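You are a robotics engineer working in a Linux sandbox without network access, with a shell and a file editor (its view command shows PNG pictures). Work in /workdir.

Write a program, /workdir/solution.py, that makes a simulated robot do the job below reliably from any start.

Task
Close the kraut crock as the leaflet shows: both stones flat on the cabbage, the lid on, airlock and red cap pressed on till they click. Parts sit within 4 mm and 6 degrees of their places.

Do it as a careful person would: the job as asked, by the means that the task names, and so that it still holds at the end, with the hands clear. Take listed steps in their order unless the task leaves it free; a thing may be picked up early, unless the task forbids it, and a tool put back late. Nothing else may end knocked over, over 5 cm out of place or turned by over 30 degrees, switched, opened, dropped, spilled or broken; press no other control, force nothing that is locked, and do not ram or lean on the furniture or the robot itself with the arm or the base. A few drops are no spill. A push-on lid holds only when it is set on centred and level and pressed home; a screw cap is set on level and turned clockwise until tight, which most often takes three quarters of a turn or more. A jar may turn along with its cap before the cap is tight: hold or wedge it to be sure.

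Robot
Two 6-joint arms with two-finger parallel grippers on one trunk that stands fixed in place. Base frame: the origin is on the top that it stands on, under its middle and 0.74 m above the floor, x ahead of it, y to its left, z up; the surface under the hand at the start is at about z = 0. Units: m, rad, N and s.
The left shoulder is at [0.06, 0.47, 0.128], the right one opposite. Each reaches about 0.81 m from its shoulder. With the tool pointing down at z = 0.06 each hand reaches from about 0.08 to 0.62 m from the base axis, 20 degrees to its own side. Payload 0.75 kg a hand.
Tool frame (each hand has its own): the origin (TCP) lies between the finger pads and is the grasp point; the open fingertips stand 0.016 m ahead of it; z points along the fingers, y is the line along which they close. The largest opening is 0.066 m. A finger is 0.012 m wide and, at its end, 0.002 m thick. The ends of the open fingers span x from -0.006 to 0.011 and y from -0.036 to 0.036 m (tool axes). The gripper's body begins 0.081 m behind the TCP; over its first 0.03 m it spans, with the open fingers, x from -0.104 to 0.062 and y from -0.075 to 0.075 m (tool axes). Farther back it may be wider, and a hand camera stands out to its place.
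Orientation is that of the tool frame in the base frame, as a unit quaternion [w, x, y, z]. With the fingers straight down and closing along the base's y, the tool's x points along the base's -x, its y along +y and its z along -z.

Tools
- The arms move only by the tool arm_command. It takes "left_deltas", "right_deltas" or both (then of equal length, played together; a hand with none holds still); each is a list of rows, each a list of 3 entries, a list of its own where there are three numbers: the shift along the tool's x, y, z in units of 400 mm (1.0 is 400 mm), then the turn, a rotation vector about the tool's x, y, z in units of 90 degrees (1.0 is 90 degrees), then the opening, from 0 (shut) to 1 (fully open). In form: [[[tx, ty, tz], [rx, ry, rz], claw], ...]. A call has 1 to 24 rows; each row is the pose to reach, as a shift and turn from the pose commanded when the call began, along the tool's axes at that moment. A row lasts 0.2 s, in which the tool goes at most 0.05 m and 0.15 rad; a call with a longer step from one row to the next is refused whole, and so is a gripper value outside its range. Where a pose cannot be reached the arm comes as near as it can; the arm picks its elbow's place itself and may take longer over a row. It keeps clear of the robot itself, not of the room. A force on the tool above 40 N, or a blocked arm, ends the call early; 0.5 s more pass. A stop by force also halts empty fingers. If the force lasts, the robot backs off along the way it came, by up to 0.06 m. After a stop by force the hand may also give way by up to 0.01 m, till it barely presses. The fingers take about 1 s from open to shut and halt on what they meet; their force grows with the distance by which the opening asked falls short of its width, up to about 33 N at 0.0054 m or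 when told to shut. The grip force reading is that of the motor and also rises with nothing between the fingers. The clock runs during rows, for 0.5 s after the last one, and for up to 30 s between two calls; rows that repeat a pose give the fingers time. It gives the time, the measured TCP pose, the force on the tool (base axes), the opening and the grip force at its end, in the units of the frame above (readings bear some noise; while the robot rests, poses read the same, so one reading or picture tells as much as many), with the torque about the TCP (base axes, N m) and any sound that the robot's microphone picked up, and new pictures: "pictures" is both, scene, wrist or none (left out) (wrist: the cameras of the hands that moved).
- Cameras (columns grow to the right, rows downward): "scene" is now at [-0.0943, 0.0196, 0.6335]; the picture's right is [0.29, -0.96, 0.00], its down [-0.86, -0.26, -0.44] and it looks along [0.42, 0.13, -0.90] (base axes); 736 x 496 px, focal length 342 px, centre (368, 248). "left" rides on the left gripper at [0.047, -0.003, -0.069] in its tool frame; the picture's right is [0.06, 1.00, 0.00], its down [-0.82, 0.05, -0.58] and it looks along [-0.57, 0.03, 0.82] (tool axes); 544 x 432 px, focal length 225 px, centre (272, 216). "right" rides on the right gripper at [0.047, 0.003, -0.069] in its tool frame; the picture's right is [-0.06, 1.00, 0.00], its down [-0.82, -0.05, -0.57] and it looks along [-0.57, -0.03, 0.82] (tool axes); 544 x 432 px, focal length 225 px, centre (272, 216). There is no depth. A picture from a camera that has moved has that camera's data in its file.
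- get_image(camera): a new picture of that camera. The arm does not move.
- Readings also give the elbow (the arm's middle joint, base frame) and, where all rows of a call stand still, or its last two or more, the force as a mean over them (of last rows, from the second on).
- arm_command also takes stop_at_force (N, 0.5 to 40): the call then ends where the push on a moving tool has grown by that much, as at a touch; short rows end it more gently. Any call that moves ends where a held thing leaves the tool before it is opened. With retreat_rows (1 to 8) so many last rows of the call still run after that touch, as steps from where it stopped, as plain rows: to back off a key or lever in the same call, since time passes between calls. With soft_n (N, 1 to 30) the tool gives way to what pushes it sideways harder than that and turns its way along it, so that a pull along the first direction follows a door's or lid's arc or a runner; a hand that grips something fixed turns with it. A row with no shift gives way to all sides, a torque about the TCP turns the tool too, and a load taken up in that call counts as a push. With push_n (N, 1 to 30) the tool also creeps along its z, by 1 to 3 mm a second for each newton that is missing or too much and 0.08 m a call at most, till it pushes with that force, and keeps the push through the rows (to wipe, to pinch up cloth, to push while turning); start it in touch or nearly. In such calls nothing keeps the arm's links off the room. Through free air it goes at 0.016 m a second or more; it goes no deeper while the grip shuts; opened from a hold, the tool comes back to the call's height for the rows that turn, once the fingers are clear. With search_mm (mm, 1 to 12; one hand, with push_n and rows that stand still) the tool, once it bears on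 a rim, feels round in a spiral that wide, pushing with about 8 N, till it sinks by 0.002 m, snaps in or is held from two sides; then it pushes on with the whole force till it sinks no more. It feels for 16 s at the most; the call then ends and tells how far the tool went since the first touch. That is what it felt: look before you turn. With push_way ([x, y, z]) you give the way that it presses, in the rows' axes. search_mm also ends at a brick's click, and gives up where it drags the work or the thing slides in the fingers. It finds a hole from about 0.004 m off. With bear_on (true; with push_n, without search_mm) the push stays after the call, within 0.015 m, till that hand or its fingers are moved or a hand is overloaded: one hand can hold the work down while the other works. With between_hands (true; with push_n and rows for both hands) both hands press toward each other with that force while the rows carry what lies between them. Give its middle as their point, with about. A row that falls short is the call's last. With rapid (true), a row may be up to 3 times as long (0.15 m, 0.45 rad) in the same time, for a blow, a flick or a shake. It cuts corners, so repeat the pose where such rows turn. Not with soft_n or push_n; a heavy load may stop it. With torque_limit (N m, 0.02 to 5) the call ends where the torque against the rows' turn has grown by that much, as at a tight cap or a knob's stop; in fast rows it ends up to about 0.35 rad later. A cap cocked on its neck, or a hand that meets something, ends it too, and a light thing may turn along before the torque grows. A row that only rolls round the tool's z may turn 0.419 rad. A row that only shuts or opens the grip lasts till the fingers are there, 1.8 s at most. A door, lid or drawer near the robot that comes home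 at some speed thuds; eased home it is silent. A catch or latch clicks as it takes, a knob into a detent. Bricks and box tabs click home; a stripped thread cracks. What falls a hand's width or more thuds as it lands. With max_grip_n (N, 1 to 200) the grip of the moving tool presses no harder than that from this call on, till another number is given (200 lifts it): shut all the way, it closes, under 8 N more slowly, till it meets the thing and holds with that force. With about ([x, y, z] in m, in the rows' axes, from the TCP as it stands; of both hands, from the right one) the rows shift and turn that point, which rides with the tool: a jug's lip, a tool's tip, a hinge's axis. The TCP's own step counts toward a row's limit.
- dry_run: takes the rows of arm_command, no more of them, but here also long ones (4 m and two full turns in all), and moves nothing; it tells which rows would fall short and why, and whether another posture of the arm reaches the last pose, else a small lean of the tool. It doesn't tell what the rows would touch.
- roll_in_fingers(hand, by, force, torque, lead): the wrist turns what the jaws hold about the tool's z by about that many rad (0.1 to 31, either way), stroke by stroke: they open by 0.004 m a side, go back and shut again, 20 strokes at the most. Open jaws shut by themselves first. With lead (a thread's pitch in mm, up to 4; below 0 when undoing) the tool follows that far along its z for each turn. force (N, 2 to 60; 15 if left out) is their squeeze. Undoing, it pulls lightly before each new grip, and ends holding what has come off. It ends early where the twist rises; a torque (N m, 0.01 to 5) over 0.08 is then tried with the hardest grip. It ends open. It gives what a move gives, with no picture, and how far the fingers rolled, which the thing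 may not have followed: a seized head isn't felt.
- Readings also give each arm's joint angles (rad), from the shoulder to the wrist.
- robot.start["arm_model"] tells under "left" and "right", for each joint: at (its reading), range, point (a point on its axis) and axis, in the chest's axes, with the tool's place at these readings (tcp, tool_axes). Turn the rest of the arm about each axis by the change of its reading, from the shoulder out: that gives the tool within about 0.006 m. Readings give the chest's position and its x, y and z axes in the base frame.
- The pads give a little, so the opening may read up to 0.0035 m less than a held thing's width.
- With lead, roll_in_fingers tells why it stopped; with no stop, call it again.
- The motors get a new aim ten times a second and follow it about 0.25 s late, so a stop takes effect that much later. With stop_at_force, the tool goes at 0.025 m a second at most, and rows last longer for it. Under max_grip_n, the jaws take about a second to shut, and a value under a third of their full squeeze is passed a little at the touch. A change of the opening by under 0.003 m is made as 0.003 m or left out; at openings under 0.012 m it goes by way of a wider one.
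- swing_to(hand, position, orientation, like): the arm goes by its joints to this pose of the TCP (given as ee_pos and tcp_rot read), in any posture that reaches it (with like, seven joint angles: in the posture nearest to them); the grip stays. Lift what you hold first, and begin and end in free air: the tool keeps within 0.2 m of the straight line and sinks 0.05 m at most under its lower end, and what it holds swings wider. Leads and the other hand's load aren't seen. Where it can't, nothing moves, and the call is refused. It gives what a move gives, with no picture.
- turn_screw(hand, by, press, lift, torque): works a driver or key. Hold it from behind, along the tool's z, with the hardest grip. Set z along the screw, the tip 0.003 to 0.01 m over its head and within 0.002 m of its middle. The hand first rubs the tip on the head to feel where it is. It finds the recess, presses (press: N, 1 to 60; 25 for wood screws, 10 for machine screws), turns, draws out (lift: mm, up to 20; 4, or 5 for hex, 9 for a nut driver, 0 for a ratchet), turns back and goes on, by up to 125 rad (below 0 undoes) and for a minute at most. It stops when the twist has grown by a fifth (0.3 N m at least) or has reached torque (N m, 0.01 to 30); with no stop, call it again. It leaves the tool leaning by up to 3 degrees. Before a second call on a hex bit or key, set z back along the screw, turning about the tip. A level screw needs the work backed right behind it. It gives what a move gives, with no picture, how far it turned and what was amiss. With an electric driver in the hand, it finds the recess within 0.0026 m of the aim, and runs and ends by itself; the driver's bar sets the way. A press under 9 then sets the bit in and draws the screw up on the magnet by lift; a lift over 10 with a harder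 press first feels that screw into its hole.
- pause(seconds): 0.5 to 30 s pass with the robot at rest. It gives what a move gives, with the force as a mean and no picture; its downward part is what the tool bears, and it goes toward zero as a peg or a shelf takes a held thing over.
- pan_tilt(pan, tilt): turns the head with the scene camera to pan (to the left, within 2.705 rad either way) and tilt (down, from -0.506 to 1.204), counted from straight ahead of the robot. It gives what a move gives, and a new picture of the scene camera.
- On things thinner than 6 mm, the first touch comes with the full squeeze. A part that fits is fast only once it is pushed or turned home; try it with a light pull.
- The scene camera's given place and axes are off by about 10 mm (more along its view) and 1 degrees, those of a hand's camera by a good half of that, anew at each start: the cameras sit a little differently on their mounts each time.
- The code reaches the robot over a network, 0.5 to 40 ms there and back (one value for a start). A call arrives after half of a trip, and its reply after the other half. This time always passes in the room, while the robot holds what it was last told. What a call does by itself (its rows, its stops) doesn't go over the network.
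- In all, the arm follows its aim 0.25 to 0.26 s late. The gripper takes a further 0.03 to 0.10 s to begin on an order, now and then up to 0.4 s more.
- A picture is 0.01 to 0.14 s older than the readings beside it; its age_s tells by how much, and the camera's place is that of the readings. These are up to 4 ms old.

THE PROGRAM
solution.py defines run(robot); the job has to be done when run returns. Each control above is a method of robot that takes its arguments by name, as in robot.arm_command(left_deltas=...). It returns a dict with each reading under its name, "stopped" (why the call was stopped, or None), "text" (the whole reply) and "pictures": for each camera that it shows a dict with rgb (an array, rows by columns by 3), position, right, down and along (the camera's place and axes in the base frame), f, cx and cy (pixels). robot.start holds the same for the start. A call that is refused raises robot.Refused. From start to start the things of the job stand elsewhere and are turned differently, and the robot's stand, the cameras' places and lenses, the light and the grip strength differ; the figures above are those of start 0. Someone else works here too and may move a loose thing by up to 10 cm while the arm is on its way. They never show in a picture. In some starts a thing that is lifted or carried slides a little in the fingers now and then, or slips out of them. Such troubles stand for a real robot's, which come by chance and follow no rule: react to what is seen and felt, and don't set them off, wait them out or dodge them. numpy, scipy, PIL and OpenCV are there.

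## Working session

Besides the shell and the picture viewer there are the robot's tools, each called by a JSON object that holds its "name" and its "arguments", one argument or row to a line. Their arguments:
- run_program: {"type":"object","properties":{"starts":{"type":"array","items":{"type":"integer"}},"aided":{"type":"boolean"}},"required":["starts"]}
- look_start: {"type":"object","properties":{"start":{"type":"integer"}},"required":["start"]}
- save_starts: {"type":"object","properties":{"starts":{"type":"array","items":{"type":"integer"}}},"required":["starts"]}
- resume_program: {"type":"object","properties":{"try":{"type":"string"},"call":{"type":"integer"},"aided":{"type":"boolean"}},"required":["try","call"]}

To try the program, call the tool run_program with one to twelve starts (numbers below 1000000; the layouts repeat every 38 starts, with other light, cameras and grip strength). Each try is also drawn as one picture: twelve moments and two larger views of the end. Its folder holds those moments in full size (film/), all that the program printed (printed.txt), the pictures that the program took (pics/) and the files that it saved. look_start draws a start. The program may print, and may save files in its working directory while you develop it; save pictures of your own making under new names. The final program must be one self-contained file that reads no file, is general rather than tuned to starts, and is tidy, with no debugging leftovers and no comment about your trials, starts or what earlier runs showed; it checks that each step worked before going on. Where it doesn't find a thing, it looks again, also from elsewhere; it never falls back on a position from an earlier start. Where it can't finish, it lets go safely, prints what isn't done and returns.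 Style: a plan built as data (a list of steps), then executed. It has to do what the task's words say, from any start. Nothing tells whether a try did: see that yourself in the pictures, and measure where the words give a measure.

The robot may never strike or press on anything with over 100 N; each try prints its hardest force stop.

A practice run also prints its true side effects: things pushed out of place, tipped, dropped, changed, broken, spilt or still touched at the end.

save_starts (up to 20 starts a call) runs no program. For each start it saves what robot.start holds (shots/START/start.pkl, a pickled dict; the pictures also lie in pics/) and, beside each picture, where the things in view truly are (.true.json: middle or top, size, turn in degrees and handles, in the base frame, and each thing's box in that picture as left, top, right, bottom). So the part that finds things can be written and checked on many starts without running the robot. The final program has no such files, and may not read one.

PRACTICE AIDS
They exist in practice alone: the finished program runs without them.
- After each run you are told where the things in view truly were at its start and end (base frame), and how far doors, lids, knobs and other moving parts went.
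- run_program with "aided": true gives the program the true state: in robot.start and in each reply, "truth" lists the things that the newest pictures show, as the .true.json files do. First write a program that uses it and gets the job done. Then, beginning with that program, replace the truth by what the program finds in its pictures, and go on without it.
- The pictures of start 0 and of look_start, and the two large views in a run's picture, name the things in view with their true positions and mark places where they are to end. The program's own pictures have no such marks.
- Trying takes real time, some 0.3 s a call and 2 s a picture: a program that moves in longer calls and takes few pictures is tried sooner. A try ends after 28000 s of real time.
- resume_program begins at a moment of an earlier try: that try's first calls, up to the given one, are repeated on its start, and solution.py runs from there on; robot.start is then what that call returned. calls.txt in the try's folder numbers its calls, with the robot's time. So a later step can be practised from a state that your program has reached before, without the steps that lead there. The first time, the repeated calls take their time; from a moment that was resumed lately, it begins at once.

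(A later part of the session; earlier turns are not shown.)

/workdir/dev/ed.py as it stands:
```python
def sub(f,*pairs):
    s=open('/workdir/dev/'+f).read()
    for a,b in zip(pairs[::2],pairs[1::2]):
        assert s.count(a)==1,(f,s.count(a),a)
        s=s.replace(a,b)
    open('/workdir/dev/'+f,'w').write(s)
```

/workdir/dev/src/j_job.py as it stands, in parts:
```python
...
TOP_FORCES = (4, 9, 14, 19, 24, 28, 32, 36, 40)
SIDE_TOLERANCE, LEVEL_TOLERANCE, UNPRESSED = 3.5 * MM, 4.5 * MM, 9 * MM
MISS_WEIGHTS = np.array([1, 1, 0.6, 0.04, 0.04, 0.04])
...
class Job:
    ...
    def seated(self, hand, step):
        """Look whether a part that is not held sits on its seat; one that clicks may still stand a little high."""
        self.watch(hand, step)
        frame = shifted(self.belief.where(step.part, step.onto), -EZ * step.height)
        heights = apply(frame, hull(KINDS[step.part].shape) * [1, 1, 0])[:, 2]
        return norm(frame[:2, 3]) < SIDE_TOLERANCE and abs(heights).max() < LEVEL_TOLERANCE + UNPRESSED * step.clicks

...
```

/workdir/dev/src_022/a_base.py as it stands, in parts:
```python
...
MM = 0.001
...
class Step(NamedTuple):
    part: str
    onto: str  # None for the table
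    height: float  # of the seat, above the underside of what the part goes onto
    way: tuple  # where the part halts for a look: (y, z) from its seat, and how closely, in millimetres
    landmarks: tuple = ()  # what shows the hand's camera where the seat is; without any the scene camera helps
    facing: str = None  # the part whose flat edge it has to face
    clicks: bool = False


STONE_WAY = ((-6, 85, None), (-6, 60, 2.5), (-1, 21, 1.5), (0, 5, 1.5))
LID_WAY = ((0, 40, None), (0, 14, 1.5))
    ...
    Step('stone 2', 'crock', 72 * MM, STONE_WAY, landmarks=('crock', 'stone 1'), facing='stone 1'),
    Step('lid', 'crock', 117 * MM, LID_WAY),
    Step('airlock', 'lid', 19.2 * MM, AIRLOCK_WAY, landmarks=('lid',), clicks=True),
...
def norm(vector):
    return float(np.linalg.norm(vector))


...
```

```bash
cd /workdir/dev; cat src/g_kinds.py src/h_world.py src/i_plan.py
```

```text
# ---------------------------------------------------------------- the things on the table

class Looks(NamedTuple):
    """How a thing is told from the table, seen from above."""
    lines: list  # corners in millimetres, anticlockwise round what has more of the tint
    level: float  # the height of these lines
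    tint: tuple  # weights of red over green, green over blue, and brightness
    glossy: bool = False  # either side of a line may have more of the tint


class Handling(NamedTuple):
    """How a thing is held."""
    grips: np.ndarray  # frames of the tool in that of the thing
    awkward: np.ndarray  # a cost for each grip
    blind: np.ndarray  # a further cost where it gives the hand's camera a poor view of the seat
    width: float  # the opening that a good grip reads
    gape: float  # the opening before the grip
    let_go: float  # the opening after it
    weight: float
    hold: float = 26  # the push that the grip passes on without sliding


class Kind(NamedTuple):
    shape: object
    looks: Looks  # None for what stands up facing the robot and is found by its edges
    yaws: range = range(1)  # the turns that look different, in degrees
    rest: np.ndarray = np.eye(4)  # how it lies on its spot of the table
    handling: Handling = None
    hollow: Turned = None  # the edges that it shows only when it is upside down


def arc(radius, start=0, end=360):
    return spin(2, np.linspace(start, end, 33) * DEG)[:, :2, 0] * radius


def grips_from_above(point, turns, pitches):
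    """The fingertips at this point (mm), for each turn about the vertical and each lean of the hand."""
    turn, pitch = np.array(list(itertools.product(turns, pitches))).T * DEG
    frames = pose(spin(2, turn) @ spin(1, -pitch) @ DOWN, np.multiply(point, MM))
    return frames @ pose(None, np.array([-2.5, 0, -9]) * MM), 3 * pitch ** 2, 0 * pitch


def grips_from_beside(heights, turns, pitches):
    """The tool across the thing's z, its camera toward the foot or away; the first height is the one to seat it by."""
    choices = np.array(list(itertools.product(heights, turns, pitches, (0, 180))))
    height, turn, pitch, roll = (choices * [MM, DEG, DEG, DEG]).T
    frames = pose(spin(2, turn) @ np.array([-EZ, EX, -EY]).T @ spin(1, pitch), np.outer(height, EZ))
    awkward = 6 * turn ** 2 + 3 * pitch ** 2 + (height != height[0])
    blind = np.where((roll == 0) & (pitch > 0) & (height == height[0]), 10 * (pitch - 30 * DEG) ** 2, np.inf)
    return frames @ pose(spin(2, roll)) @ pose(None, np.array([-2, 0, -4]) * MM), awkward, blind


WEIGHT_STONE = Kind(
    STONE, Looks([[*arc(67.7, 2, 178), (67.7, 2)]], 14 * MM, (-8, 0, 1)), range(0, 360, 10),
    handling=Handling(*grips_from_above((0, 30, 25), (0, 180), range(-30, 31, 10)), 13.7 * MM, 36 * MM, 22 * MM, 2.7))
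KINDS = {
    'crock': Kind(CROCK, Looks([arc(79), arc(71)], 124 * MM, (4, 3, 1), glossy=True)),
    'leaflet': Kind(LEAFLET, None, range(-130, -49, 5),
                    rest=pose(spin(0, 60 * DEG)) @ pose(None, np.array([0, 152.5, -2]) * MM)),
    'lid': Kind(
        LID, Looks([arc(79)], 12 * MM, (5, 3, 1), glossy=True),
        handling=Handling(*grips_from_above((0, 0, 31), range(0, 360, 20), range(-20, 41, 10)),
                          39.6 * MM, 60 * MM, 60 * MM, 4)),
    'stone 1': WEIGHT_STONE,
    'stone 2': WEIGHT_STONE,
    'cap': Kind(
        CAP, Looks([arc(20)], 10 * MM, (2, -0.5, 0)),
        handling=Handling(*grips_from_above((0, 0, 10.5), range(0, 360, 20), range(-10, 41, 10)),
                          37.4 * MM, 52 * MM, 60 * MM, 0.05, hold=15), hollow=CAP_HOLLOW),
    'airlock': Kind(
        AIRLOCK, Looks([[(-38, -5), (-16, -5), (-16, -17), (39, -17), (39, 17), (-16, 17), (-16, 5), (-38, 5),
                         (-38, -5)]], 16 * MM, (-3, -1, 0)), range(0, 360, 15),
        rest=pose(np.array([EY, EZ, EX]).T, np.array([-38, 0, 16]) * MM),
        handling=Handling(*grips_from_beside((52, 33, 67), range(-20, 21, 10), range(-25, 36, 10)),
                          30.4 * MM, 43 * MM, 60 * MM, 0.2)),
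    'block': Kind(BLOCK, Looks([[(-35, -30), (35, -30), (35, 30), (-35, 30), (-35, -30)]], 28 * MM, (0, 0, 3)),
                  range(0, 180, 10)),
}


# ---------------------------------------------------------------- finding a thing anywhere on the table

MAP_CELL = 3 * MM
MAP = np.stack(np.meshgrid(np.arange(-0.2, 0.76, MAP_CELL), np.arange(-0.75, 0.75, MAP_CELL), 0), -1)[:, :, 0]


def stencil(lines, yaw, power):
    """A small map of the lines' inward directions, as complex numbers raised to this power."""
    lines = [np.pad(line, ((0, 0), (0, 1))) * MM @ spin(2, yaw).T for line in lines]
    points, ways = joined([stroke(a, b, int(norm(b - a) / MM) + 1) for line in lines for a, b in zip(line, line[1:])])
    cells = np.round(points / MAP_CELL).astype(int)
    half = abs(cells).max()
    out = np.zeros((2 * half + 1, 2 * half + 1), np.complex64)
    np.add.at(out, (cells[:, 1] + half, cells[:, 0] + half), (1j * ways[:, 0] - ways[:, 1]) ** power / len(points))
    return out


def spots_by_tint(sight, view, kind, taken, count=4):
    """(score, frame) of the spots where the picture, laid on the table, best shows the looks of this kind."""
    looks = kind.looks
    pixels = sight.pixels(apply(view, MAP + EZ * looks.level))
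    red, green, blue = cv2.split(np.log(sample(sight.smooth, pixels) + 8))
    tints = np.dstack([red - green, green - blue, (red + green + blue) / 3]) * np.float32(looks.tint)
    along_y, along_x = np.gradient(cv2.GaussianBlur(tints, (0, 0), 0.9), axis=(0, 1))
    power = 2 if looks.glossy else 1
    slope = ((along_x + 1j * along_y) ** power).sum(2)
    slope *= sight.shows(pixels) * (1 - sample(np.float32(taken), pixels)) / np.hypot(abs(slope), 0.1 ** power)
    scores = []
    for yaw in kind.yaws:
        pattern = stencil(looks.lines, yaw * DEG, power)
        scores.append(sum(cv2.filter2D(part(slope), -1, part(pattern), borderType=cv2.BORDER_CONSTANT)
                          for part in (np.real, np.imag)))
    best, turn = np.max(scores, 0), np.argmax(scores, 0)
    for _ in range(count):
        row, column = np.unravel_index(best.argmax(), best.shape)
        yield best[row, column], pose(spin(2, kind.yaws[turn[row, column]] * DEG), MAP[row, column]) @ kind.rest
        cv2.circle(best, (int(column), int(row)), max(8, len(pattern) // 10), 0, -1)


def spots_by_edges(sight, view, shape, frames, count=4):
    """(score, frame) for those of the frames in which the edges of a shape best lie on those of the picture."""
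    points, ways = shape.edges(inv(view @ frames[0])[:3, 3], 0.05)
    scores = []
    for some in np.array_split(view @ frames, 1 + len(frames) // 2000):
        pixels, ahead = (sight.pixels(apply(some, each)) for each in (points, points + MM * ways))
        scores.extend(sight.on_edges(pixels, (ahead - pixels)[..., ::-1] * [1, -1], 3).mean(1))
    scores, corners = np.array(scores), apply(frames, points[::len(points) // 5])
    for _ in range(count):
        best = scores.argmax()
        yield scores[best], frames[best]
        scores[abs(corners - corners[best]).max((1, 2)) < 0.15 * np.ptp(points)] = 0


def facing_frames(kind):
    """Frames all over the table in which a thing of this kind faces the robot."""
    places = MAP[::5, ::5].reshape(-1, 1, 3)
    yaws = np.arctan2(places[..., 1], places[..., 0]) + np.array(kind.yaws) * DEG
    return pose(spin(2, yaws), places).reshape(-1, 4, 4) @ kind.rest


def tumbled_frames(middle, shift, tilt, count=15000):
    """Random frames, turned any way about the vertical, with these standard deviations (mm, degrees)."""
    random = np.random.default_rng(0)
    twists = random.normal(size=(count, 6)) * sigmas(shift, tilt) * random.uniform(0.1, 1.4, (count, 1))
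    turns = Rotation.from_rotvec(twists[:, 3:]).as_matrix() @ spin(2, random.uniform(0, 2 * np.pi, count))
    return pose(turns, middle + twists[:, :3])


# ---------------------------------------------------------------- keeping track of the things

GOOD_FIT, GOOD_FIND, SURPRISING = 0.52, 1.3, 22
CLEARLY = 0.05  # by how much an unexpected fit has to be better than the expected one


def sliding(name, shift, turn):
    """The spread of a thing that slides and turns on a level surface."""
    return sigmas((shift, shift, 0), (0, 0, turn if len(KINDS[name].yaws) > 1 else 0))


class World:
    """Where the things are. A thing is lost until it is found, and again when it is not seen where it should be."""

    def __init__(self, rig):
        self.rig, self.belief, self.lost = rig, rig.belief, set(KINDS)
        self.handled = set()  # parts that have been lifted, and so may lie anywhere

    def knows(self, name):
        return name in self.belief.parent and not self.lost.intersection(self.belief.line(name))

    def held_by(self, hand):
        return next((name for name in KINDS if self.belief.parent.get(name) == hand.name), None)

    def marker(self, name):
        """What is seen of a thing: of the closed crock, its lid."""
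        return 'lid' if self.belief.parent.get('lid') == name and 'lid' not in self.lost else name

    def screens(self, sight, but):
        return [(kind.shape, self.belief.where(name, sight.camera))
                for name, kind in KINDS.items() if name != but and self.knows(name)]

    def match_near(self, sight, name, screens):
        """The best fit round the expected place; a part in the looking hand may have swung between the pads."""
        pair, shape = (name, sight.camera), KINDS[name].shape
        guess, spread = self.belief.where(*pair), self.belief.spread(*pair)
        match = fit(sight, shape, guess, 2 * spread + np.diag(sigmas(3, 2) ** 2), screens)
        if match.quality < GOOD_FIT or self.belief.surprise(*pair, match) > SURPRISING:
            near = fit(sight, shape, guess, spread, screens)
            match = near if near.quality > match.quality - CLEARLY else match
        if self.belief.parent[name] == sight.hand is not None and match.quality < GOOD_FIT + 3 * CLEARLY:
            pads = backed(self.belief.where(sight.hand, sight.camera), -9 * MM)
            swings = pads @ pose(spin(1, np.array([-40, -20, 20, 40]) * DEG)) @ inv(pads) @ guess
            swung = max((fit(sight, shape, frame, np.diag(sigmas(3, 5) ** 2), screens) for frame in swings),
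                        key=lambda each: each.quality)
            if swung.quality > match.quality + 3 * CLEARLY and swung.share > 0.8 * match.share:
                return swung
        return match

    def observe(self, sight, name):
        """Learn from a thing near its expected place: True if it is there, False if not, None if it is hidden."""
        pair, screens = (name, sight.camera), self.screens(sight, name)
        guess = self.belief.where(*pair)
        expected = Outline(sight, KINDS[name].shape, guess, screens)
        if len(expected.points) < 16 or expected.share < 0.15:
            return None
        match = self.match_near(sight, name, screens)
        if match.quality > GOOD_FIT + 0.08 and match.share > 0.3 and self.belief.surprise(*pair, match) > SURPRISING:
            base = self.belief.line(name)[0]
            if base in KINDS:
                self.belief.loosen(base, sliding(base, 6, 6))
                self.belief.loosen(name, sigmas(1, 1) * (base != name))
            elif self.belief.parent[name] == sight.hand:
                self.belief.loosen(name, sigmas(4, 5 + norm(twist_between(guess, match.frame)[3:]) / DEG))
        if match.quality < GOOD_FIT or self.belief.surprise(*pair, match) > 2 * SURPRISING:
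            return False if expected.share > 0.5 else None
        self.belief.learn(*pair, match)
        return True

    def best_match(self, sight, name, spots, tilt=2):
        """(merit, match, frame) for the best of these (score, frame) pairs."""
        kind, view, screens = KINDS[name], self.belief.where(None, sight.camera), self.screens(sight, name)
        outside = hull(kind.shape)
        turn = both_ways(view[:3, :3]) @ sliding(name, 0, 8)
        best = 0, None, None
        for score, frame in spots:
            guess = view @ frame
            if any(shape.distance(apply(inv(other) @ guess, outside.mean(0))) < 5 * MM for shape, other in screens):
                continue
            ray = np.r_[guess[:3, 3] * 0.02 + unit(guess[:3, 3]) * 0.004, 0, 0, 0]
            spread = np.diag(sigmas(2 + 50 * outside[:, 0].max(), tilt) ** 2) + np.outer(turn, turn)
            match = fit(sight, kind.shape, guess, spread + np.outer(ray, ray), screens)
            merit = score / max(match.share, 0.6) ** 0.5 + match.quality * min(1, 2 * match.share)
            if match.quality > GOOD_FIT and merit > best[0]:
                best = merit, match, frame
        return best

    def detect(self, sight, name):
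        """Look for a lost thing all over the table."""
        marker, view = self.marker(name), self.belief.where(None, sight.camera)
        kind, lift = KINDS[marker], np.eye(4) if marker == name else self.belief.where(marker, name)
        taken = sight.silhouettes([apply(frame, hull(shape)) for shape, frame in self.screens(sight, name)])
        if kind.looks:
            spots = spots_by_tint(sight, view @ pose(None, EZ * lift[2, 3]), kind, taken)
        else:
            spots = spots_by_edges(sight, view, kind.shape, facing_frames(kind))
        merit, match, frame = self.best_match(sight, marker, [(score, spot @ lift) for score, spot in spots])
        if merit < GOOD_FIND:
            return
        if name not in self.belief.parent or self.belief.line(name) != [name] \
                or self.belief.surprise(marker, sight.camera, match) > SURPRISING:
            self.belief.put(name, None, frame @ inv(lift))
            self.belief.loosen(name, sliding(name, 60, 30))
        if self.belief.surprise(marker, sight.camera, match) < 2 * SURPRISING:
            self.belief.learn(marker, sight.camera, match)
            self.lost.discard(name)

    def detect_at_crock(self, sight, step):
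        """Look for a lost part about its seat and on top of the crock, however it lies."""
        name, kind, support, view = step.part, KINDS[step.part], step.onto, self.belief.where(None, sight.camera)
        seat = apply(self.belief.where(support), EZ * step.height)
        top = apply(self.belief.where('crock'), EZ * (0.125 if support == 'crock' else 0.135))
        spots = [spot for frames in (tumbled_frames(seat, 12, 12), tumbled_frames(top, (50, 50, 3), 6) @ kind.rest)
                 for spot in spots_by_edges(sight, view, kind.shape, frames)]
        merit, match, _ = self.best_match(sight, name, spots, tilt=8)
        if merit > GOOD_FIND and match.quality > GOOD_FIT + 0.1:
            self.belief.put(name, support, self.belief.where(sight.camera, support) @ match.frame, sigmas(10, 15))
            self.belief.learn(name, sight.camera, match)
            self.lost.discard(name)

    def review(self, sight):
        """Check the things on the table against a picture, and look for those that are lost."""
        for name in KINDS:
            if self.knows(name) and self.belief.parent[name] is None:
                if self.observe(sight, self.marker(name)) is False:
                    self.lost.add(name)
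        for name in KINDS:
            if name in self.lost and (KINDS[name].looks or not sight.hand):
                self.detect(sight, name)
        for step in PLAN:
            if step.part in self.lost & self.handled and self.knows(step.onto) and sight.hand:
                self.detect_at_crock(sight, step)


# ---------------------------------------------------------------- choosing grips and ways

LOWEST = np.array([-2.5, -1.6, 0.45, -2.0, 0.25, -2.88])
HIGHEST = np.array([2.5, 1.15, 2.85, 2.0, 2.12, 2.88])
EASE = np.array([0.1, 0.1, 0.25, 0.3, 0.12, 0.12])
ROOM = 0.015  # the gap over which the cost of passing near something fades
RELAY_COST, LIFT = 3.0, 0.04
SHOULDER_STRENGTH = 8.8  # N m


def strain(joints):
    """The cost of a posture; infinite where it is out of reach."""
    margin = np.nan_to_num(np.minimum(joints - LOWEST, HIGHEST - joints), nan=-1)
    return np.where(margin.min(-1) < 0, np.inf, 2.5 * np.exp(-abs(margin) / EASE).sum(-1))


def rod_distance(points, start, end):
    share = np.clip((points - start) @ (end - start) / norm(end - start) ** 2, 0, 1)
    return np.linalg.norm(points - start - share[..., None] * (end - start), axis=-1)


class Planner:
    """Postures and ways for one hand that keep clear of everything but the part that it handles."""

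    def __init__(self, world, hand, part=None, other_at_home=True):
        self.hand, self.arm, belief = hand, hand.arm, world.belief
        self.bodies = [(kind.shape, inv(belief.where(name))) for name, kind in KINDS.items()
                       if name in belief.parent and part not in belief.line(name)]
        self.bodies += [(ARM_FOOT, inv(each.arm.foot)) for each in world.rig.hands]
        other = next(each for each in world.rig.hands if each is not hand)
        frames = other.arm.frames(other.home if other_at_home else other.posture)
        shoulder, _, elbow, wrist, _, _, tool = (frame[:3, 3] for frame in frames)
        self.rods = [(0 * EZ, 1.4 * MAST_TOP, 0.04), (shoulder, elbow, 0.08), (elbow, wrist, 0.06),
                     (wrist, (wrist + tool) / 2, 0.12)]
        self.zones = [(ARM_FOOT_ZONE, inv(self.arm.foot)), (MAST_FOOT_ZONE, np.eye(4))]
        self.errors = hand.posture - hand.joints
        held = world.held_by(hand)
        self.cargo = apply(belief.where(held, hand.name), hull(KINDS[held].shape)) if held else np.zeros((0, 3))

    def gaps(self, points, radii):
        """The least gap between these balls and each obstacle; the table comes first."""
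        distances = [points[..., 2], 0.78 - abs(points[..., 1])]
        distances += [shape.distance(apply(frame, points)) for shape, frame in self.bodies]
        distances += [rod_distance(points, start, end) - radius for start, end, radius in self.rods]
        return np.stack([(distance - radii).min(-1) for distance in distances], -1)

    def arm_gaps(self, joints, opening, cargo=np.zeros((0, 3))):
        """The gaps of the arm and its cargo; last come those to the zones, as the robot itself reckons them."""
        outer = slice(-len(UPPER_ARM_BALLS))
        true, read = self.arm.balls(np.array([joints, joints - self.errors]), opening)[..., outer, :]
        gaps = self.gaps(np.concatenate([true, apply(self.arm.tool(joints), cargo)], -2),
                         np.r_[BALL_RADII[outer], np.full(len(cargo), 2 * MM)])
        zones = [(shape.distance(apply(frame, read)) - BALL_RADII[outer]).min(-1) for shape, frame in self.zones]
        return np.concatenate([gaps, np.stack(zones, -1)], -1)

    def costs(self, tools, opening, rise, load=0.0):
        """The cost of working with the tool at each of these frames, coming from behind or from above."""
        frames = tools.reshape(-1, 4, 4)
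        batches = np.array_split(frames, 1 + len(frames) // 400)
        return np.hstack([self._costs(batch, opening, rise, load) for batch in batches]).reshape(tools.shape[:-2])

    def _costs(self, tools, opening, rise, load):
        stages = [tools, backed(tools, 0.035), backed(tools, 0.07), shifted(tools, EZ * rise)]
        joints = self.arm.solve(np.stack(stages, -3))
        costs = strain(joints - self.errors).max(-1) + np.where(np.ptp(joints, axis=-2).max(-1) < 1, 0, np.inf)
        fine = np.isfinite(costs)
        joints = joints[fine]
        gaps = self.arm_gaps(joints, opening).min(-2)
        spare = SHOULDER_STRENGTH - self.arm.burden(joints, load).max(-1)
        nearness = np.exp(-gaps / ROOM)
        crowding = 4 * nearness[:, 1:-2].sum(-1) + 20 * (nearness[:, -2:] ** 2).sum(-1)
        dislike = sum(2 * np.exp(-((joints[:, 0] - posture) ** 2).sum(-1) / 0.15) for posture in self.hand.shunned)
        barred = (gaps[:, :-2].min(-1) < 0) | (gaps.min(-1) < -10 * MM) | (spare < 0)
        costs[fine] += np.where(barred, np.inf, crowding + dislike + 3 * np.exp(-2 * spare))
        return costs

    def raised(self, joints, height, pull=0.0):
        """A posture like this one with the tool at least so high, and nearer to the shoulder by pull."""
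        tool = self.arm.tool(joints)
        wrist = tool[:3, 3] - HAND_LINK * tool[:3, 2] - self.arm.shoulder
        lift = max(0, height - tool[2, 3])
        reach = np.sqrt(max(max(0.56, norm(wrist)) ** 2 - (wrist[2] + lift) ** 2, 0.04))
        inward = max(norm(wrist[:2]) - reach, 0) + min(pull, max(norm(wrist[:2]) - 0.2, 0))
        goal = shifted(tool, EZ * lift - heading(bearing(wrist)) * inward)
        for share in np.r_[1 / np.arange(6, 0, -1), 1]:
            joints = joints + self.arm.correction(joints, share * twist_between(self.arm.tool(joints), goal), 0.02)
        return np.clip(joints, LOWEST + self.errors - 0.03, HIGHEST + self.errors + 0.03)

    def way_to(self, goal):
        """The corners, in joint angles, of the freest short way to this posture."""
        if np.isnan(goal).any():
            raise Blocked(f'the {self.hand.name} hand does not reach that far')
        start, ways, costs = self.hand.posture, [], []
        heights = (0, 0.1, 0.16, 0.22, 0.28, 0.34)
        for pull in (0, 0.1):
            outs, ins = ([self.raised(end, height, pull) for height in heights] for end in (start, goal))
            ways += [[start, out, into, goal] for out, into in itertools.product(outs, ins)]
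        opening = max(self.hand.opening, self.hand.asked)
        allowed = np.minimum(self.arm_gaps(np.array([start, goal]), opening, self.cargo).min(0) - 2 * MM, 8 * MM)
        for way in ways:
            path = np.vstack([np.linspace(a, b, 2 + int(norm(b - a) / 0.05)) for a, b in zip(way, way[1:])])
            gaps = self.arm_gaps(path, opening, self.cargo)
            steps = np.linalg.norm(np.gradient(path, axis=0) * [1, 1, 1, 0.3, 0.5, 0.2], axis=1)
            cost = steps @ (1 + 30 * np.exp(-np.maximum(gaps, 0) / (1.5 * ROOM)).sum(1))
            costs.append(cost if (gaps > allowed).all() else np.inf)
        if np.isinf(min(costs)):
            raise Blocked(f'there is no free way for the {self.hand.name} hand')
        return ways[np.argmin(costs)][1:]

    def way_up(self):
        """The short lift that takes the hand and its cargo best clear of what lies next to them."""
        lifts = EZ * LIFT + np.vstack([0 * EX, spin(2, np.arange(0, 360, 30) * DEG)[..., 0] * 0.4 * LIFT])
        joints = np.nan_to_num(self.arm.solve(shifted(self.hand.tool, lifts * 0.2)))
        gaps = self.arm_gaps(joints, self.hand.opening, self.cargo)[:, 1:].min(1)
        return lifts[np.minimum(gaps, 12 * MM).argmax()]

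    def free_spots(self, name):
        """Frames in which a part could be laid on the table, well clear of the other things."""
        kind = KINDS[name]
        places = np.array(list(itertools.product(np.arange(0.12, 0.43, 0.05), np.arange(-0.35, 0.36, 0.05), [0])))
        frames = pose(spin(2, np.arange(0, 360, 30) * DEG), places[:, None]) @ kind.rest
        gaps = self.gaps(apply(frames, hull(kind.shape)), 0)[..., 1:].min(-1)
        best = np.argsort(0.2 * abs(places[:, 1]) - np.minimum(np.median(gaps, 1), 0.07))[:12]
        return frames[best][gaps[best] > 0.02]


class Routes:
    """The cheapest ways of getting a part to each of some seats: straight there, or laid down once on the way."""

    def __init__(self, world, name, seats, rise):
        handling, belief = KINDS[name].handling, world.belief
        planners = [Planner(world, hand, name) for hand in world.rig.hands]
        grips = [handling.grips] * 2
        awkward, blind = np.tile(handling.awkward, 2), np.tile(handling.blind, 2)
        holder = [planner for planner in planners if world.held_by(planner.hand) == name]
        if holder:
            grips.append(belief.where(holder[0].hand.name, name)[None])
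            alike = np.linalg.norm(handling.grips - grips[-1], axis=(1, 2)).argmin()
            planners, awkward, blind = planners + holder, np.r_[awkward, 0], np.r_[blind, blind[alike]]

        def table(frames, opening, height):
            return np.hstack([planner.costs(frames[:, None] @ some, opening, height, handling.weight)
                              for planner, some in zip(planners, grips)]) + awkward / 2

        take = table(belief.where(name)[None], handling.let_go if belief.parent[name] else handling.gape, LIFT)[0]
        if holder:
            take = np.r_[np.full(len(take) - 1, np.inf), 0]
        put = table(seats, handling.let_go, rise) + blind
        self.choices = [(planner.hand, grip) for planner, some in zip(planners, grips) for grip in some]
        self.costs, self.first, self.stops = (take + put).min(1), (take + put).argmin(1), [None] * len(seats)
        if self.costs.min() < put.min() + RELAY_COST:
            return
        spots = planners[-1].free_spots(name)
        for spot, lay in zip(spots, table(spots, handling.gape, LIFT)):
            costs = (take + lay).min() + RELAY_COST + (lay + put).min(1)
            for seat in np.flatnonzero(costs < self.costs):
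                self.costs[seat], self.first[seat], self.stops[seat] = costs[seat], (take + lay).argmin(), spot
```

```bash
cd /workdir/dev; cat src/b_shapes.py src/c_fit.py src/d_arm.py
```

```text
# ---------------------------------------------------------------- shapes of the parts

def stroke(start, end, count):
    """Points and directions along a straight edge."""
    share = (np.arange(count)[:, None] + 0.5) / count
    return start + share * (end - start), np.tile(unit(end - start), (count, 1))


def circle(radius, middle, spacing):
    """Points and directions along a level ring."""
    count = int(np.clip(2 * np.pi * radius / spacing, 14, 110))
    frames = spin(2, np.arange(count) * 2 * np.pi / count)
    return frames[..., 0] * radius + middle, frames[..., 1]


def joined(pieces):
    return np.vstack([piece[0] for piece in pieces]), np.vstack([piece[1] for piece in pieces])


def box_distance(points, low, high):
    x, y, z = np.moveaxis(np.maximum(low - points, points - high), -1, 0)
    return np.maximum(np.maximum(x, y), z)


class Turned:
    """A body of revolution about z, from its (radius, height) profile in millimetres."""

    CELL, BORDER = 0.25 * MM, 400

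    def __init__(self, profile, rings=(), walls=()):
        self.profile, self.rings, self.walls = np.array(profile, float) * MM, rings, walls
        cells = self.profile / self.CELL + [0, self.BORDER]
        body = np.zeros(cells.max(0).astype(int)[::-1] + self.BORDER, np.uint8)
        cv2.fillPoly(body, [np.round(cells * 16).astype(np.int32)], 1, shift=4)
        outside, inside = (cv2.distanceTransform(side, cv2.DIST_L2, 5) for side in (1 - body, body))
        self.grid = (outside - inside) * self.CELL

    def distance(self, points):
        x, y, z = np.moveaxis(points / self.CELL, -1, 0)
        row, column = z + self.BORDER + 0.5, np.sqrt(x * x + y * y) + 0.5
        near_row, near_column = np.clip(row, 0, self.grid.shape[0] - 1), np.minimum(column, self.grid.shape[1] - 1)
        beyond = np.maximum(abs(row - near_row), column - near_column) * self.CELL
        return self.grid[near_row.astype(int), near_column.astype(int)] + beyond

    def edges(self, eye, spacing):
        pieces = [circle(radius, EZ * height, spacing) for radius, height in self.profile[self.rings]]
        for wall in self.walls:
            (r0, z0), (r1, z1) = self.profile[wall:wall + 2]
            cosine = (r0 + (r1 - r0) * (eye[2] - z0) / (z1 - z0)) / max(norm(eye[:2]), 1e-9)
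            for side in (1, -1) if abs(cosine) < 1 else ():
                out = heading(bearing(eye) + side * np.arccos(cosine))
                count = int(np.clip(abs(z1 - z0) / spacing, 2, 30))
                pieces.append(stroke(out * r0 + EZ * z0, out * r1 + EZ * z1, count))
        return joined(pieces)


class Stone:
    """A half disc with a rounded handle; the origin is the middle of its circle, on its underside."""

    RADIUS, FLAT, THICK = 67.7 * MM, 2.2 * MM, 14 * MM
    HANDLE_LOW, HANDLE_HIGH = np.array([-21.8, 22.9, 10]) * MM, np.array([21.8, 37.1, 33.65]) * MM
    ROUNDING, SHADE = 3.6 * MM, 27 * DEG  # a rounded edge shows where it turns away from the eye or from the light

    def distance(self, points):
        x, y, z = np.moveaxis(points, -1, 0)
        disc = np.max([np.hypot(x, y) - self.RADIUS, self.FLAT - y, -z, z - self.THICK], axis=0)
        core = np.clip(points, self.HANDLE_LOW + self.ROUNDING, self.HANDLE_HIGH - self.ROUNDING)
        return np.minimum(disc, np.linalg.norm(points - core, axis=-1) - self.ROUNDING)

    def edges(self, eye, spacing):
        first = np.arcsin(self.FLAT / self.RADIUS)
        corner = np.array([self.RADIUS * np.cos(first), self.FLAT, 0])
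        angle = np.linspace(first + 0.04, np.pi - first - 0.04, int(np.clip(0.2 / spacing, 20, 70)))
        pieces = []
        for height in (0.9 * MM, self.THICK):
            ring = np.c_[np.cos(angle), np.sin(angle), 0 * angle]
            pieces.append((ring * self.RADIUS + EZ * height, np.cross(EZ, ring)))
            pieces.append(stroke(corner + EZ * height, corner * [-1, 1, 1] + EZ * height, len(angle) * 2 // 3))
        (x0, y0, _), (x1, y1, top) = self.HANDLE_LOW + self.ROUNDING, self.HANDLE_HIGH - self.ROUNDING
        core = np.array([(x0, y0, top), (x1, y0, top), (x1, y1, top), (x0, y1, top)])
        for start, end in zip(core, np.roll(core, 1, 0)):
            out = unit(np.cross(EZ, end - start))
            slope = max(np.arctan2((start - eye) @ out, eye[2] - top), self.SHADE)
            bulge = self.ROUNDING * (out * np.cos(slope) + EZ * np.sin(slope))
            pieces.append(stroke(start + bulge, end + bulge, int(np.clip(norm(end - start) / spacing, 3, 12))))
        return joined(pieces)


class Slab:
    """A box with the origin in the middle of its underside, and rings (x, y, radius) on its top."""

    def __init__(self, size, rings):
        self.size, self.rings = np.array(size) * MM, np.array(rings) * MM
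        self.corners = self.size * [(-0.5, -0.5, 1), (0.5, -0.5, 1), (0.5, 0.5, 1), (-0.5, 0.5, 1)]

    def distance(self, points):
        return box_distance(points, self.corners[0] * [1, 1, 0], self.corners[2])

    def edges(self, eye, spacing):
        pieces = [circle(radius, (x, y, self.size[2]), spacing) for x, y, radius in self.rings]
        for start, end in zip(self.corners, np.roll(self.corners, 1, 0)):
            pieces.append(stroke(start, end, int(np.clip(norm(end - start) / spacing, 6, 30))))
        return joined(pieces)


class Fingers:
    """The outline of both fingers at one opening, in the tool's frame."""

    TIP_NEAR, TIP_FAR = np.array([7.83, 0, 16]) * MM, np.array([-2.13, 0, 16]) * MM
    BACK_START, BACK_END = np.array([7.83, 1.59, 16]) * MM, np.array([14.02, 15.4, -15]) * MM
    PAD_END = np.array([-22.24, 5.56, -40]) * MM

    def __init__(self, opening):
        self.opening = opening

    def on(self, side, point):
        return (point + EY * self.opening / 2) * [1, side, 1]

    def distance(self, points):
        return np.ones(points.shape[:-1])

    def edges(self, eye, spacing):
        lines = ((self.BACK_START, self.BACK_END, 24), (self.TIP_NEAR, self.TIP_FAR, 8),
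                 (self.TIP_FAR, self.PAD_END, 28))
        pieces = [stroke(self.on(side, a), self.on(side, b), count) for a, b, count in lines for side in (1, -1)]
        return joined([(points[1:-1], ways[1:-1]) for points, ways in pieces])

    def shadow(self, sight, tool):
        """The part of the picture that the fingers hide; tool is their frame as the camera has it."""
        mask = np.zeros(sight.rgb.shape[:2], np.uint8)
        knee = self.BACK_START + 1.6 * (self.BACK_END - self.BACK_START)
        heel = self.TIP_FAR + 1.35 * (self.PAD_END - self.TIP_FAR)
        for side in (1, -1):
            corners = [knee + EY * 0.1, knee, self.BACK_START, self.TIP_NEAR, self.TIP_FAR, heel, heel + EY * 0.1]
            outline = sight.pixels(apply(tool, [self.on(side, corner) for corner in corners]))
            cv2.fillPoly(mask, [np.round(outline).astype(np.int32)], 1)
        return cv2.dilate(mask, np.ones((11, 11), np.uint8)) > 0


def hull(shape):
    """Points round the outside of a shape, down to its underside."""
    points = shape.edges(EZ, 0.03)[0]
    return np.vstack([points, points * [1, 1, 0]])


CROCK = Turned([(0, 0), (75, 0), (79, 5.6), (79, 122.8), (77.05, 125), (72.9, 125), (71.05, 122.8), (70.4, 72),
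                (0, 72)],
               rings=[2, 3, 4, 5, 6, 7], walls=[2])
LID = Turned([(0, 0), (69, 0), (69, 8), (79, 8), (79, 11), (76.1, 15), (19.7, 21), (19.75, 35.9), (17.8, 37.8),
              (10.35, 37.8), (10.35, 39), (6.3, 39), (4.7, 37.5), (4.7, 20), (0, 20)],
             rings=[4, 5, 6, 7, 8, 10, 11, 12], walls=[6])
AIRLOCK = Turned([(0, 0), (3.45, 0), (4.47, 3.2), (4.47, 19.6), (10.8, 19.6), (16, 24.5), (16, 48.65), (16, 50.1),
                  (16, 76), (0, 76)], rings=[1, 4, 5, 6, 7, 8], walls=[1, 2, 4, 5, 7])
CAP = Turned([(0, 0), (19.5, 0), (19.5, 13.2), (18.3, 14), (0, 14)], rings=[1, 2], walls=[1])
CAP_HOLLOW = Turned([(0, 0), (19.5, 0), (19.5, 14), (16.4, 14), (16.4, 4), (0, 4)], rings=[3, 4])  # upside down
STONE = Stone()
BLOCK = Slab((70, 60, 28), rings=[(0, 0, 5)])
LEAFLET = Slab((420, 300, 2), rings=[(126, -83.5, 52), (126, -83.5, 12.5)])

ARM_FOOT = Turned([(0, 0), (112, 0), (112, 12), (80, 12), (80, 90), (55, 160), (0, 160)], rings=[2, 4, 5])
# The robot refuses to take a hand into these zones round the feet of its arms and its mast.
ARM_FOOT_ZONE = Turned([(0, 0), (115, 0), (115, 67), (110, 78), (99, 83), (0, 83)])
MAST_FOOT_ZONE = Turned([(0, 0), (49, 0), (49, 46), (44, 57), (33, 62), (0, 62)])


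# ---------------------------------------------------------------- fitting a shape to a picture

RAY_STEPS = np.r_[np.geomspace(0.6, 8, 10), np.arange(10, 260, 3.0)] * MM
WAYS = 8


def camera_frame(picture):
    left, _, right = np.linalg.svd(np.array([picture['right'], picture['down'], picture['along']]).T)
    return pose(left @ right, picture['position'])


def sample(image, pixels):
    pixels = pixels.astype(np.float32)
    return cv2.remap(image, pixels[..., 0], pixels[..., 1], cv2.INTER_LINEAR, borderMode=cv2.BORDER_REPLICATE)


class Sight:
    """One picture with its lens, its edges and the part of it that is hidden."""

    def __init__(self, picture, hand=None, darks_only=False):
        self.rgb, self.hand, self.camera = np.asarray(picture['rgb']), hand, (hand or 'scene') + ' camera'
        self.focal, self.middle = picture['f'], np.array([picture['cx'], picture['cy']]) - 0.5
        self.told = camera_frame(picture)
        self.smooth = cv2.GaussianBlur(self.rgb.astype(np.float32), (0, 0), 0.7)
        red, green, blue = cv2.split(self.smooth)
        grey = (red + green + blue) / 3
        self.level = cv2.GaussianBlur(grey, (0, 0), 4) + 40
        self.tone = np.dstack([grey, 1.2 * (red - green), green - blue])
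        if darks_only:
            self.tone = np.dstack([0.3 * np.clip(red, 45, 190), 0 * red, 0 * red])
        self.hidden = np.zeros(grey.shape, bool)
        self._ridges = {}

    def pixels(self, points):
        return self.middle + self.focal * points[..., :2] / np.maximum(points[..., 2:], 1e-3)

    def shows(self, pixels):
        rows, columns = self.hidden.shape
        inside = ((pixels > 3) & (pixels < [columns - 4, rows - 4])).all(-1)
        inside[inside] = ~self.hidden[pixels[inside][:, 1].astype(int), pixels[inside][:, 0].astype(int)]
        return inside

    def silhouettes(self, clouds):
        """The part of the picture that lies within any of these clouds of points (camera frame)."""
        mask = np.zeros(self.hidden.shape, np.uint8)
        for points in clouds:
            corners = self.pixels(points[points[:, 2] > 0.02]).round().astype(np.int32)
            if len(corners):
                cv2.fillConvexPoly(mask, cv2.convexHull(corners), 1)
        return mask > 0

    def _thin_edges(self):
        gx, gy = (cv2.Sobel(self.tone, -1, *order, scale=1 / 8) for order in ((1, 0), (0, 1)))
        xx, yy, xy = (cv2.GaussianBlur(product.sum(2), (0, 0), 0.6) for product in (gx * gx, gy * gy, gx * gy))
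        angle = 0.5 * np.arctan2(2 * xy, xx - yy)
        strength = np.sqrt(np.hypot(xx - yy, 2 * xy))
        grid = np.dstack(np.meshgrid(np.arange(angle.shape[1]), np.arange(angle.shape[0])))
        across = np.dstack([np.cos(angle), np.sin(angle)])
        crest = strength >= np.maximum(sample(strength, grid + across), sample(strength, grid - across))
        weight = crest * np.tanh(np.maximum(strength / self.level - 0.01, 0) / 0.05)
        return [(weight * np.maximum(np.cos(2 * (angle - way * np.pi / WAYS)), 0) ** 6).astype(np.float32)
                for way in range(WAYS)]

    def on_edges(self, pixels, normals, blur):
        """How near an edge with this normal lies to each pixel, from 0 to 1."""
        if 0 not in self._ridges:
            self._ridges[0] = self._thin_edges()
        if blur not in self._ridges:
            maps = np.tanh([cv2.GaussianBlur(thin, (0, 0), blur) * np.float32(3 * blur) for thin in self._ridges[0]])
            maps[:, self.hidden] = maps[:, [0, -1]] = maps[:, :, [0, -1]] = 0.25
            self._ridges[blur] = maps
        column, row = np.moveaxis(np.clip(pixels + 0.5, 0, np.array(self.hidden.shape[::-1]) - 1).astype(int), -1, 0)
        way = np.round(np.arctan2(normals[..., 1], normals[..., 0]) * WAYS / np.pi).astype(int) % WAYS
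        return self._ridges[blur][way, row, column]

    def nearest_edges(self, pixels, normals, reach):
        """For each point, the offset along its normal to the edge there, and how clear that edge is."""
        steps = np.arange(-reach - 1, reach + 1.01, 0.5)
        line = pixels[:, None] + normals[:, None] * steps[None, :, None]
        along = (normals[:, ::-1] * [-1.5, 1.5])[:, None]
        tones = sum(sample(self.tone, line + side * along) for side in (-1, 0, 1)) / 3
        slope = np.linalg.norm(tones[:, 2:] - tones[:, :-2], axis=2) / sample(self.level, pixels[:, None])
        peak = (slope[:, 1:-1] > slope[:, :-2]) & (slope[:, 1:-1] >= slope[:, 2:])
        merit = peak * np.tanh(slope[:, 1:-1] / 0.1) * np.exp(-(steps[2:-2] / reach) ** 2)
        best = merit.argmax(1)
        before, top, after = (slope[np.arange(len(best)), best + k] for k in range(3))
        offset = steps[best + 2] + 0.25 * np.clip((before - after) / (before - 2 * top + after - 1e-9), -1, 1)
        return offset, peak.any(1) * np.clip((top - 0.012) / 0.04, 0, 1)


def unscreened(points, screens):
    """Which points (camera frame) no screen hides; screens are (shape, frame) pairs."""
    length = np.linalg.norm(points, axis=1, keepdims=True)
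    rays = points[:, None] * (1 - np.minimum(RAY_STEPS / length, 1))[..., None]
    clear = np.ones(len(points), bool)
    for shape, frame in screens:
        clear &= shape.distance(apply(inv(frame), rays)).min(1) > -0.3 * MM
    return clear


class Outline:
    """The edge points of a shape that a camera can see, and how a twist of the shape moves them."""

    def __init__(self, sight, shape, frame, screens, margin=0):
        points, ways = shape.edges(inv(frame)[:3, 3], 5 * max(frame[2, 3], 0.07) / sight.focal)
        points, ways = apply(frame, points), ways @ frame[:3, :3].T
        pixels = sight.pixels(points)
        facing = unscreened(points, [(shape, frame)])
        keep = (abs(pixels - sight.middle) < sight.middle + margin).all(1) if margin else sight.shows(pixels)
        keep &= facing & (points[:, 2] > 0.02)
        keep[keep] = unscreened(points[keep], screens)
        self.points, self.pixels, self.share = points[keep], pixels[keep], keep.sum() / max(facing.sum(), 1)
        self.normals = unit(sight.pixels(self.points + 1e-4 * ways[keep]) - self.pixels)[:, ::-1] * [1, -1]
        self.levers = self.points - frame[:3, 3]
        depth = self.points[:, 2:]
        slant = -(self.normals * self.points[:, :2]).sum(1, keepdims=True) / depth
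        push = np.hstack([self.normals, slant]) * sight.focal / depth
        self.jacobian = np.hstack([push, np.cross(self.levers, push)])

    def scores(self, sight, twists, blur):
        pick = slice(None, None, 1 + len(self.points) // 160)
        moves = np.concatenate([np.broadcast_to(np.eye(3)[:, None], (3, len(self.points[pick]), 3)),
                                np.cross(np.eye(3)[:, None], self.levers[pick])]).reshape(6, -1)
        points = self.points[pick] + (twists @ moves).reshape(len(twists), -1, 3)
        return sight.on_edges(sight.pixels(points), self.normals[pick], blur).mean(1)


class Match(NamedTuple):
    frame: np.ndarray
    share: float = 0.0  # how much of the outline is in view
    quality: float = 0.0  # how much of that lies on edges
    information: np.ndarray = None  # what the edges tell about a twist of the frame
    pull: np.ndarray = None
    bias: np.ndarray = None  # the covariance of the error that blur and shading add


def root(covariance):
    values, vectors = np.linalg.eigh(covariance)
    return vectors * np.sqrt(np.maximum(values, 0))


def polish(sight, shape, frame, guess, stiffness, screens):
    for reach in (3, 2, 1.5, 1.5):
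        outline = Outline(sight, shape, frame, screens)
        if len(outline.points) < 12:
            return Match(frame)
        offset, clarity = sight.nearest_edges(outline.pixels, outline.normals, reach)
        trust = 1 / (0.35 ** 2 * max(1, len(offset) / 40))
        step = np.zeros(6)
        for scale in (reach, reach / 1.5, reach / 2, reach / 2):
            weight = clarity * trust / (1 + ((offset - outline.jacobian @ step) / scale) ** 2) ** 2
            information = outline.jacobian.T @ (outline.jacobian * weight[:, None])
            pull = outline.jacobian.T @ (weight * offset)
            step = np.linalg.solve(information + stiffness, pull + stiffness @ twist_between(frame, guess))
        frame = nudged(frame, step)
    quality = np.mean(np.sqrt(clarity) * np.exp(-((offset - outline.jacobian @ step) / 0.9) ** 2))
    pixel, size = frame[2, 3] / sight.focal, norm(outline.points.std(0))
    ray = np.r_[frame[:3, 3] * 0.25 * pixel / size, 0, 0, 0]
    bias = np.diag(np.repeat([0.1 * MM + 0.25 * pixel, 0.1 * DEG + 0.3 * pixel / size], 3) ** 2) + np.outer(ray, ray)
    return Match(frame, outline.share, quality, information, pull - information @ step, bias)


def fit(sight, shape, guess, spread, screens=()):
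    """The frame of the shape (camera axes) near guess, whose twist has the covariance spread."""
    random = np.random.default_rng(0)
    spread = spread + np.diag([(0.1 * MM) ** 2] * 3 + [(0.05 * DEG) ** 2] * 3)
    stiffness = np.linalg.inv(spread)
    outline = Outline(sight, shape, guess, screens, margin=15)
    if len(outline.points) < 12:
        return Match(guess)
    motion = outline.jacobian.T @ outline.jacobian / len(outline.points)
    play = np.sqrt(np.trace(motion @ spread))
    blurs = [blur for blur in (6, 4, 2.5, 1.5) if blur < play / 1.5] + [1]

    def merit(twists, blur):
        return outline.scores(sight, twists, blur) - 0.006 * ((twists @ stiffness) * twists).sum(1)

    twists = random.normal(size=(int(np.clip(400 * play, 400, 6000)), 6)) @ root(spread).T * 1.3
    twists = twists[np.argsort(-np.hstack([merit(batch, blurs[0]) for batch in np.array_split(twists, 8)]))]
    seeds = []
    while len(seeds) < 10 and len(twists):
        seeds.append(twists[0])
        apart = twists - twists[0]
        twists = twists[((apart @ motion) * apart).sum(1) > (1.2 * blurs[0]) ** 2]
    seeds = np.array(seeds)
    for blur in np.repeat(blurs, 3):
        steps = random.normal(size=(80, 6)) @ root(np.linalg.inv(2 * stiffness + 5 * motion / blur ** 2)).T
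        trials = seeds[:, None] + steps * np.linspace(0, 1.5, 80)[:, None]
        merits = merit(trials.reshape(-1, 6), blur).reshape(len(seeds), -1)
        seeds = trials[np.arange(len(seeds)), merits.argmax(1)]
    matches = [polish(sight, shape, nudged(guess, seed), guess, stiffness, screens)
               for seed in seeds[np.argsort(-merits.max(1))[:3]]]

    def worth(match):
        twist = twist_between(guess, match.frame)
        return match.quality - 0.004 * twist @ stiffness @ twist

    return max(matches, key=worth)


# ---------------------------------------------------------------- kinematics of an arm

UPPER_LINK, FORE_LINK, HAND_LINK = np.array([0.06, 0, 0.3]), 0.3, 0.1997
LINK_TO_TOOL = pose(spin(1, np.pi / 2), EX * HAND_LINK)
JOINT_AXES = (2, 1, 1, 0, 1, 0)
LINK_MOMENTS = np.array([(0, 0, 0), (0.84, 0, 4.22), (2.24, 0, 0), (0, 0, 0), (0, 0, 0), (0.44, 0, 0.05)])  # N m
GIVE = np.array([20, 4.4, 4.1, 21, 14, 35]) / 1000  # rad for each N m
SLACK = np.array([4.0, 4.1, 5.0, 1.3, 1.1, 4.4]) / 1000  # rad by which friction holds a joint back
SLACK_UNDER_LOAD = np.array([0.2, 0.36, 0.17, 0.15, 0.11, 0.2])

# Balls (x, y, z, radius) that cover the robot.
FINGER_BALLS = MM * np.array([(3, 0, 11, 5), (2, 1, -2, 9), (0, 4, -18, 13), (-2, 8, -40, 19), (-3, 11, -62, 20)])
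PALM_BALLS = MM * np.array([(x, y, -98, 19) for x in (-18, 8) for y in (-58, -29, 0, 29, 58)]
                           + [(54, 0, -71, 13), (-80, 0, -120, 28), (-50, 0, -120, 28), (0, 0, -130, 35),
                              (0, 0, -165, 35), (0, 0, -200, 45)])
FOREARM_BALLS = MM * np.array([(x, 0, 0, 42) for x in (250, 200, 150, 100, 50)] + [(0, 0, 0, 55)])
UPPER_ARM_BALLS = MM * np.array([(0, 0, z, 35) for z in (50, 100, 150, 200, 250)] + [(0, 0, 300, 50)])
BALL_RADII = np.vstack([FINGER_BALLS, FINGER_BALLS, PALM_BALLS, FOREARM_BALLS, UPPER_ARM_BALLS])[:, 3]
MAST_TOP, MAST_RADIUS, MAST_FOOT_RADIUS = np.array([-0.135, 0, 0.45]), 0.03, 0.05


class Arm:
    """Joint angles to frames and back; both take stacks."""

    def __init__(self, shoulder):
        self.shoulder = np.array(shoulder)
        self.foot = pose(None, self.shoulder * [1, 1, 0])
        self.side = np.sign(shoulder[1])
        self.senses = np.array([-self.side, 1, 1, -self.side, 1, -self.side])

    def links(self, joints):
        """The frame of each link in that of the link before it."""
        angles = joints * self.senses - [0, 0, np.pi / 2, 0, 0, 0]
        places = (self.shoulder, 0 * EX, UPPER_LINK, FORE_LINK * EX, 0 * EX, 0 * EX)
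        return [pose(spin(axis, angles[..., k]), places[k]) for k, axis in enumerate(JOINT_AXES)]

    def frames(self, joints):
        """The frames of the six links and of the tool."""
        return list(itertools.accumulate(self.links(joints) + [LINK_TO_TOOL], np.matmul))

    def tool(self, joints):
        return self.frames(joints)[-1]

    def jacobian(self, joints):
        *links, tool = self.frames(joints)
        axes = np.array([link[:3, axis] for link, axis in zip(links, JOINT_AXES)]) * self.senses[:, None]
        return np.vstack([np.cross(axes, [tool[:3, 3] - link[:3, 3] for link in links]).T, axes.T])

    def solve(self, tool):
        """Joint angles with the wrist bent the usual way; NaN where the tool is out of reach."""
        x, y, z = np.moveaxis(tool[..., :3, 3] - HAND_LINK * tool[..., :3, 2] - self.shoulder, -1, 0)
        upper, crank = norm(UPPER_LINK), np.arctan2(UPPER_LINK[0], UPPER_LINK[2])
        cosine = (x * x + y * y + z * z - upper ** 2 - FORE_LINK ** 2) / (2 * upper * FORE_LINK)
        bend = np.arccos(np.clip(cosine, -1, 1))
        lean = np.arctan2(np.hypot(x, y), z) - np.arctan2(FORE_LINK * np.sin(bend), upper + FORE_LINK * np.cos(bend))
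        forearm = spin(2, np.arctan2(y, x)) @ spin(1, lean + bend - np.pi / 2)
        wrist = np.swapaxes(forearm, -1, -2) @ tool[..., :3, :3] @ LINK_TO_TOOL[:3, :3].T
        angles = [np.arctan2(y, x), lean - crank, bend + crank, np.arctan2(wrist[..., 1, 0], -wrist[..., 2, 0]),
                  np.arccos(np.clip(wrist[..., 0, 0], -1, 1)), np.arctan2(wrist[..., 0, 1], wrist[..., 0, 2])]
        return np.where(abs(cosine)[..., None] < 1, np.stack(angles, -1) * self.senses, np.nan)

    def correction(self, joints, twist, damping):
        """The small change of the joint angles that gives the tool this twist."""
        weights = np.array([1, 1, 1, 0.1, 0.1, 0.1])
        jacobian = self.jacobian(joints) * weights[:, None]
        return np.linalg.solve(jacobian.T @ jacobian + damping ** 2 * np.eye(6), jacobian.T @ (twist * weights))

    def aim(self, joints, trend, load):
        """What to tell the soft, sticky joints so that they come to these angles, moving by trend.

        load is the downward force on the tool; below zero the tool presses down on something.
        """
        links, jacobian = self.frames(joints), self.jacobian(joints)
        moments = np.cumsum([link[:3, :3] @ moment for link, moment in zip(links, LINK_MOMENTS)][::-1], axis=0)[::-1]
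        sag = GIVE * ((np.cross(EZ, moments) * jacobian[3:].T).sum(1) - load * jacobian[2])
        return joints - sag + np.tanh(trend / 0.003) * (SLACK + SLACK_UNDER_LOAD * abs(sag))

    def burden(self, joints, load):
        """The torque that the shoulder needs to hold up the arm and its load."""
        *links, tool = self.frames(joints)
        moment = sum(link[..., :3, :3] @ moment for link, moment in zip(links, LINK_MOMENTS))
        return ((moment + load * (tool[..., :3, 3] - self.shoulder)) * links[0][..., :3, 0]).sum(-1)

    def balls(self, joints, opening):
        """The middles of the balls that stand for the hand and the arm; BALL_RADII holds their radii."""
        frames = self.frames(joints)
        finger = FINGER_BALLS[:, :3] + EY * opening / 2
        groups = ((6, finger), (6, finger * [1, -1, 1]), (6, PALM_BALLS), (2, FOREARM_BALLS), (1, UPPER_ARM_BALLS))
        return np.concatenate([apply(frames[link], balls[:, :3]) for link, balls in groups], axis=-2)
```

```bash
cd /workdir/dev; pkill -f mock.py; cat > e.py <<'EOF'
from ed import sub
sub('src/a_base.py',
"    clicks: bool = False\n", "    clicks: bool = False\n    leeway: float = 3.5 * MM  # how far from the middle of its seat it may seem to sit\n",
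"Step('lid', 'crock', 117 * MM, LID_WAY),", "Step('lid', 'crock', 117 * MM, LID_WAY, leeway=6 * MM),")
sub('src/j_job.py',
"SIDE_TOLERANCE, LEVEL_TOLERANCE, UNPRESSED = 3.5 * MM, 4.5 * MM, 9 * MM", "LEVEL_TOLERANCE, UNPRESSED = 4.5 * MM, 9 * MM",
"norm(frame[:2, 3]) < SIDE_TOLERANCE and", "norm(frame[:2, 3]) < step.leeway and")
EOF
python e.py; echo >> src/d_arm.py; ./build.sh; grep -n "^# ------" -B3 ../solution.py | head -70; awk 'length>120' ../solution.py
```

```text
12-MM = 0.001
13-
14-
15:# ---------------------------------------------------------------- the plan
--
40-]
41-
42-
43:# ---------------------------------------------------------------- geometry
--
111-    return float(np.arctan2(vector[1], vector[0]))
112-
113-
114:# ---------------------------------------------------------------- shapes of the parts
--
276-MAST_FOOT_ZONE = Turned([(0, 0), (49, 0), (49, 46), (44, 57), (33, 62), (0, 62)])
277-
278-
279:# ---------------------------------------------------------------- fitting a shape to a picture
--
476-    return max(matches, key=worth)
477-
478-
479:# ---------------------------------------------------------------- kinematics of an arm
--
567-        return np.concatenate([apply(frames[link], balls[:, :3]) for link, balls in groups], axis=-2)
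568-
569-
570:# ---------------------------------------------------------------- what is known of where things are
--
663-        self.covariance = (self.covariance + self.covariance.T) / 2
664-
665-
666:# ---------------------------------------------------------------- the robot: hands and cameras
--
849-        return sight
850-
851-
852:# ---------------------------------------------------------------- the things on the table
--
929-}
930-
931-
932:# ---------------------------------------------------------------- finding a thing anywhere on the table
--
997-    return pose(turns, middle + twists[:, :3])
998-
999-
1000:# ---------------------------------------------------------------- keeping track of the things
--
1131-                self.detect_at_crock(sight, step)
1132-
1133-
1134:# ---------------------------------------------------------------- choosing grips and ways
--
1290-                self.costs[seat], self.first[seat], self.stops[seat] = costs[seat], (take + lay).argmin(), spot
1291-
1292-
1293:# ---------------------------------------------------------------- the job
```

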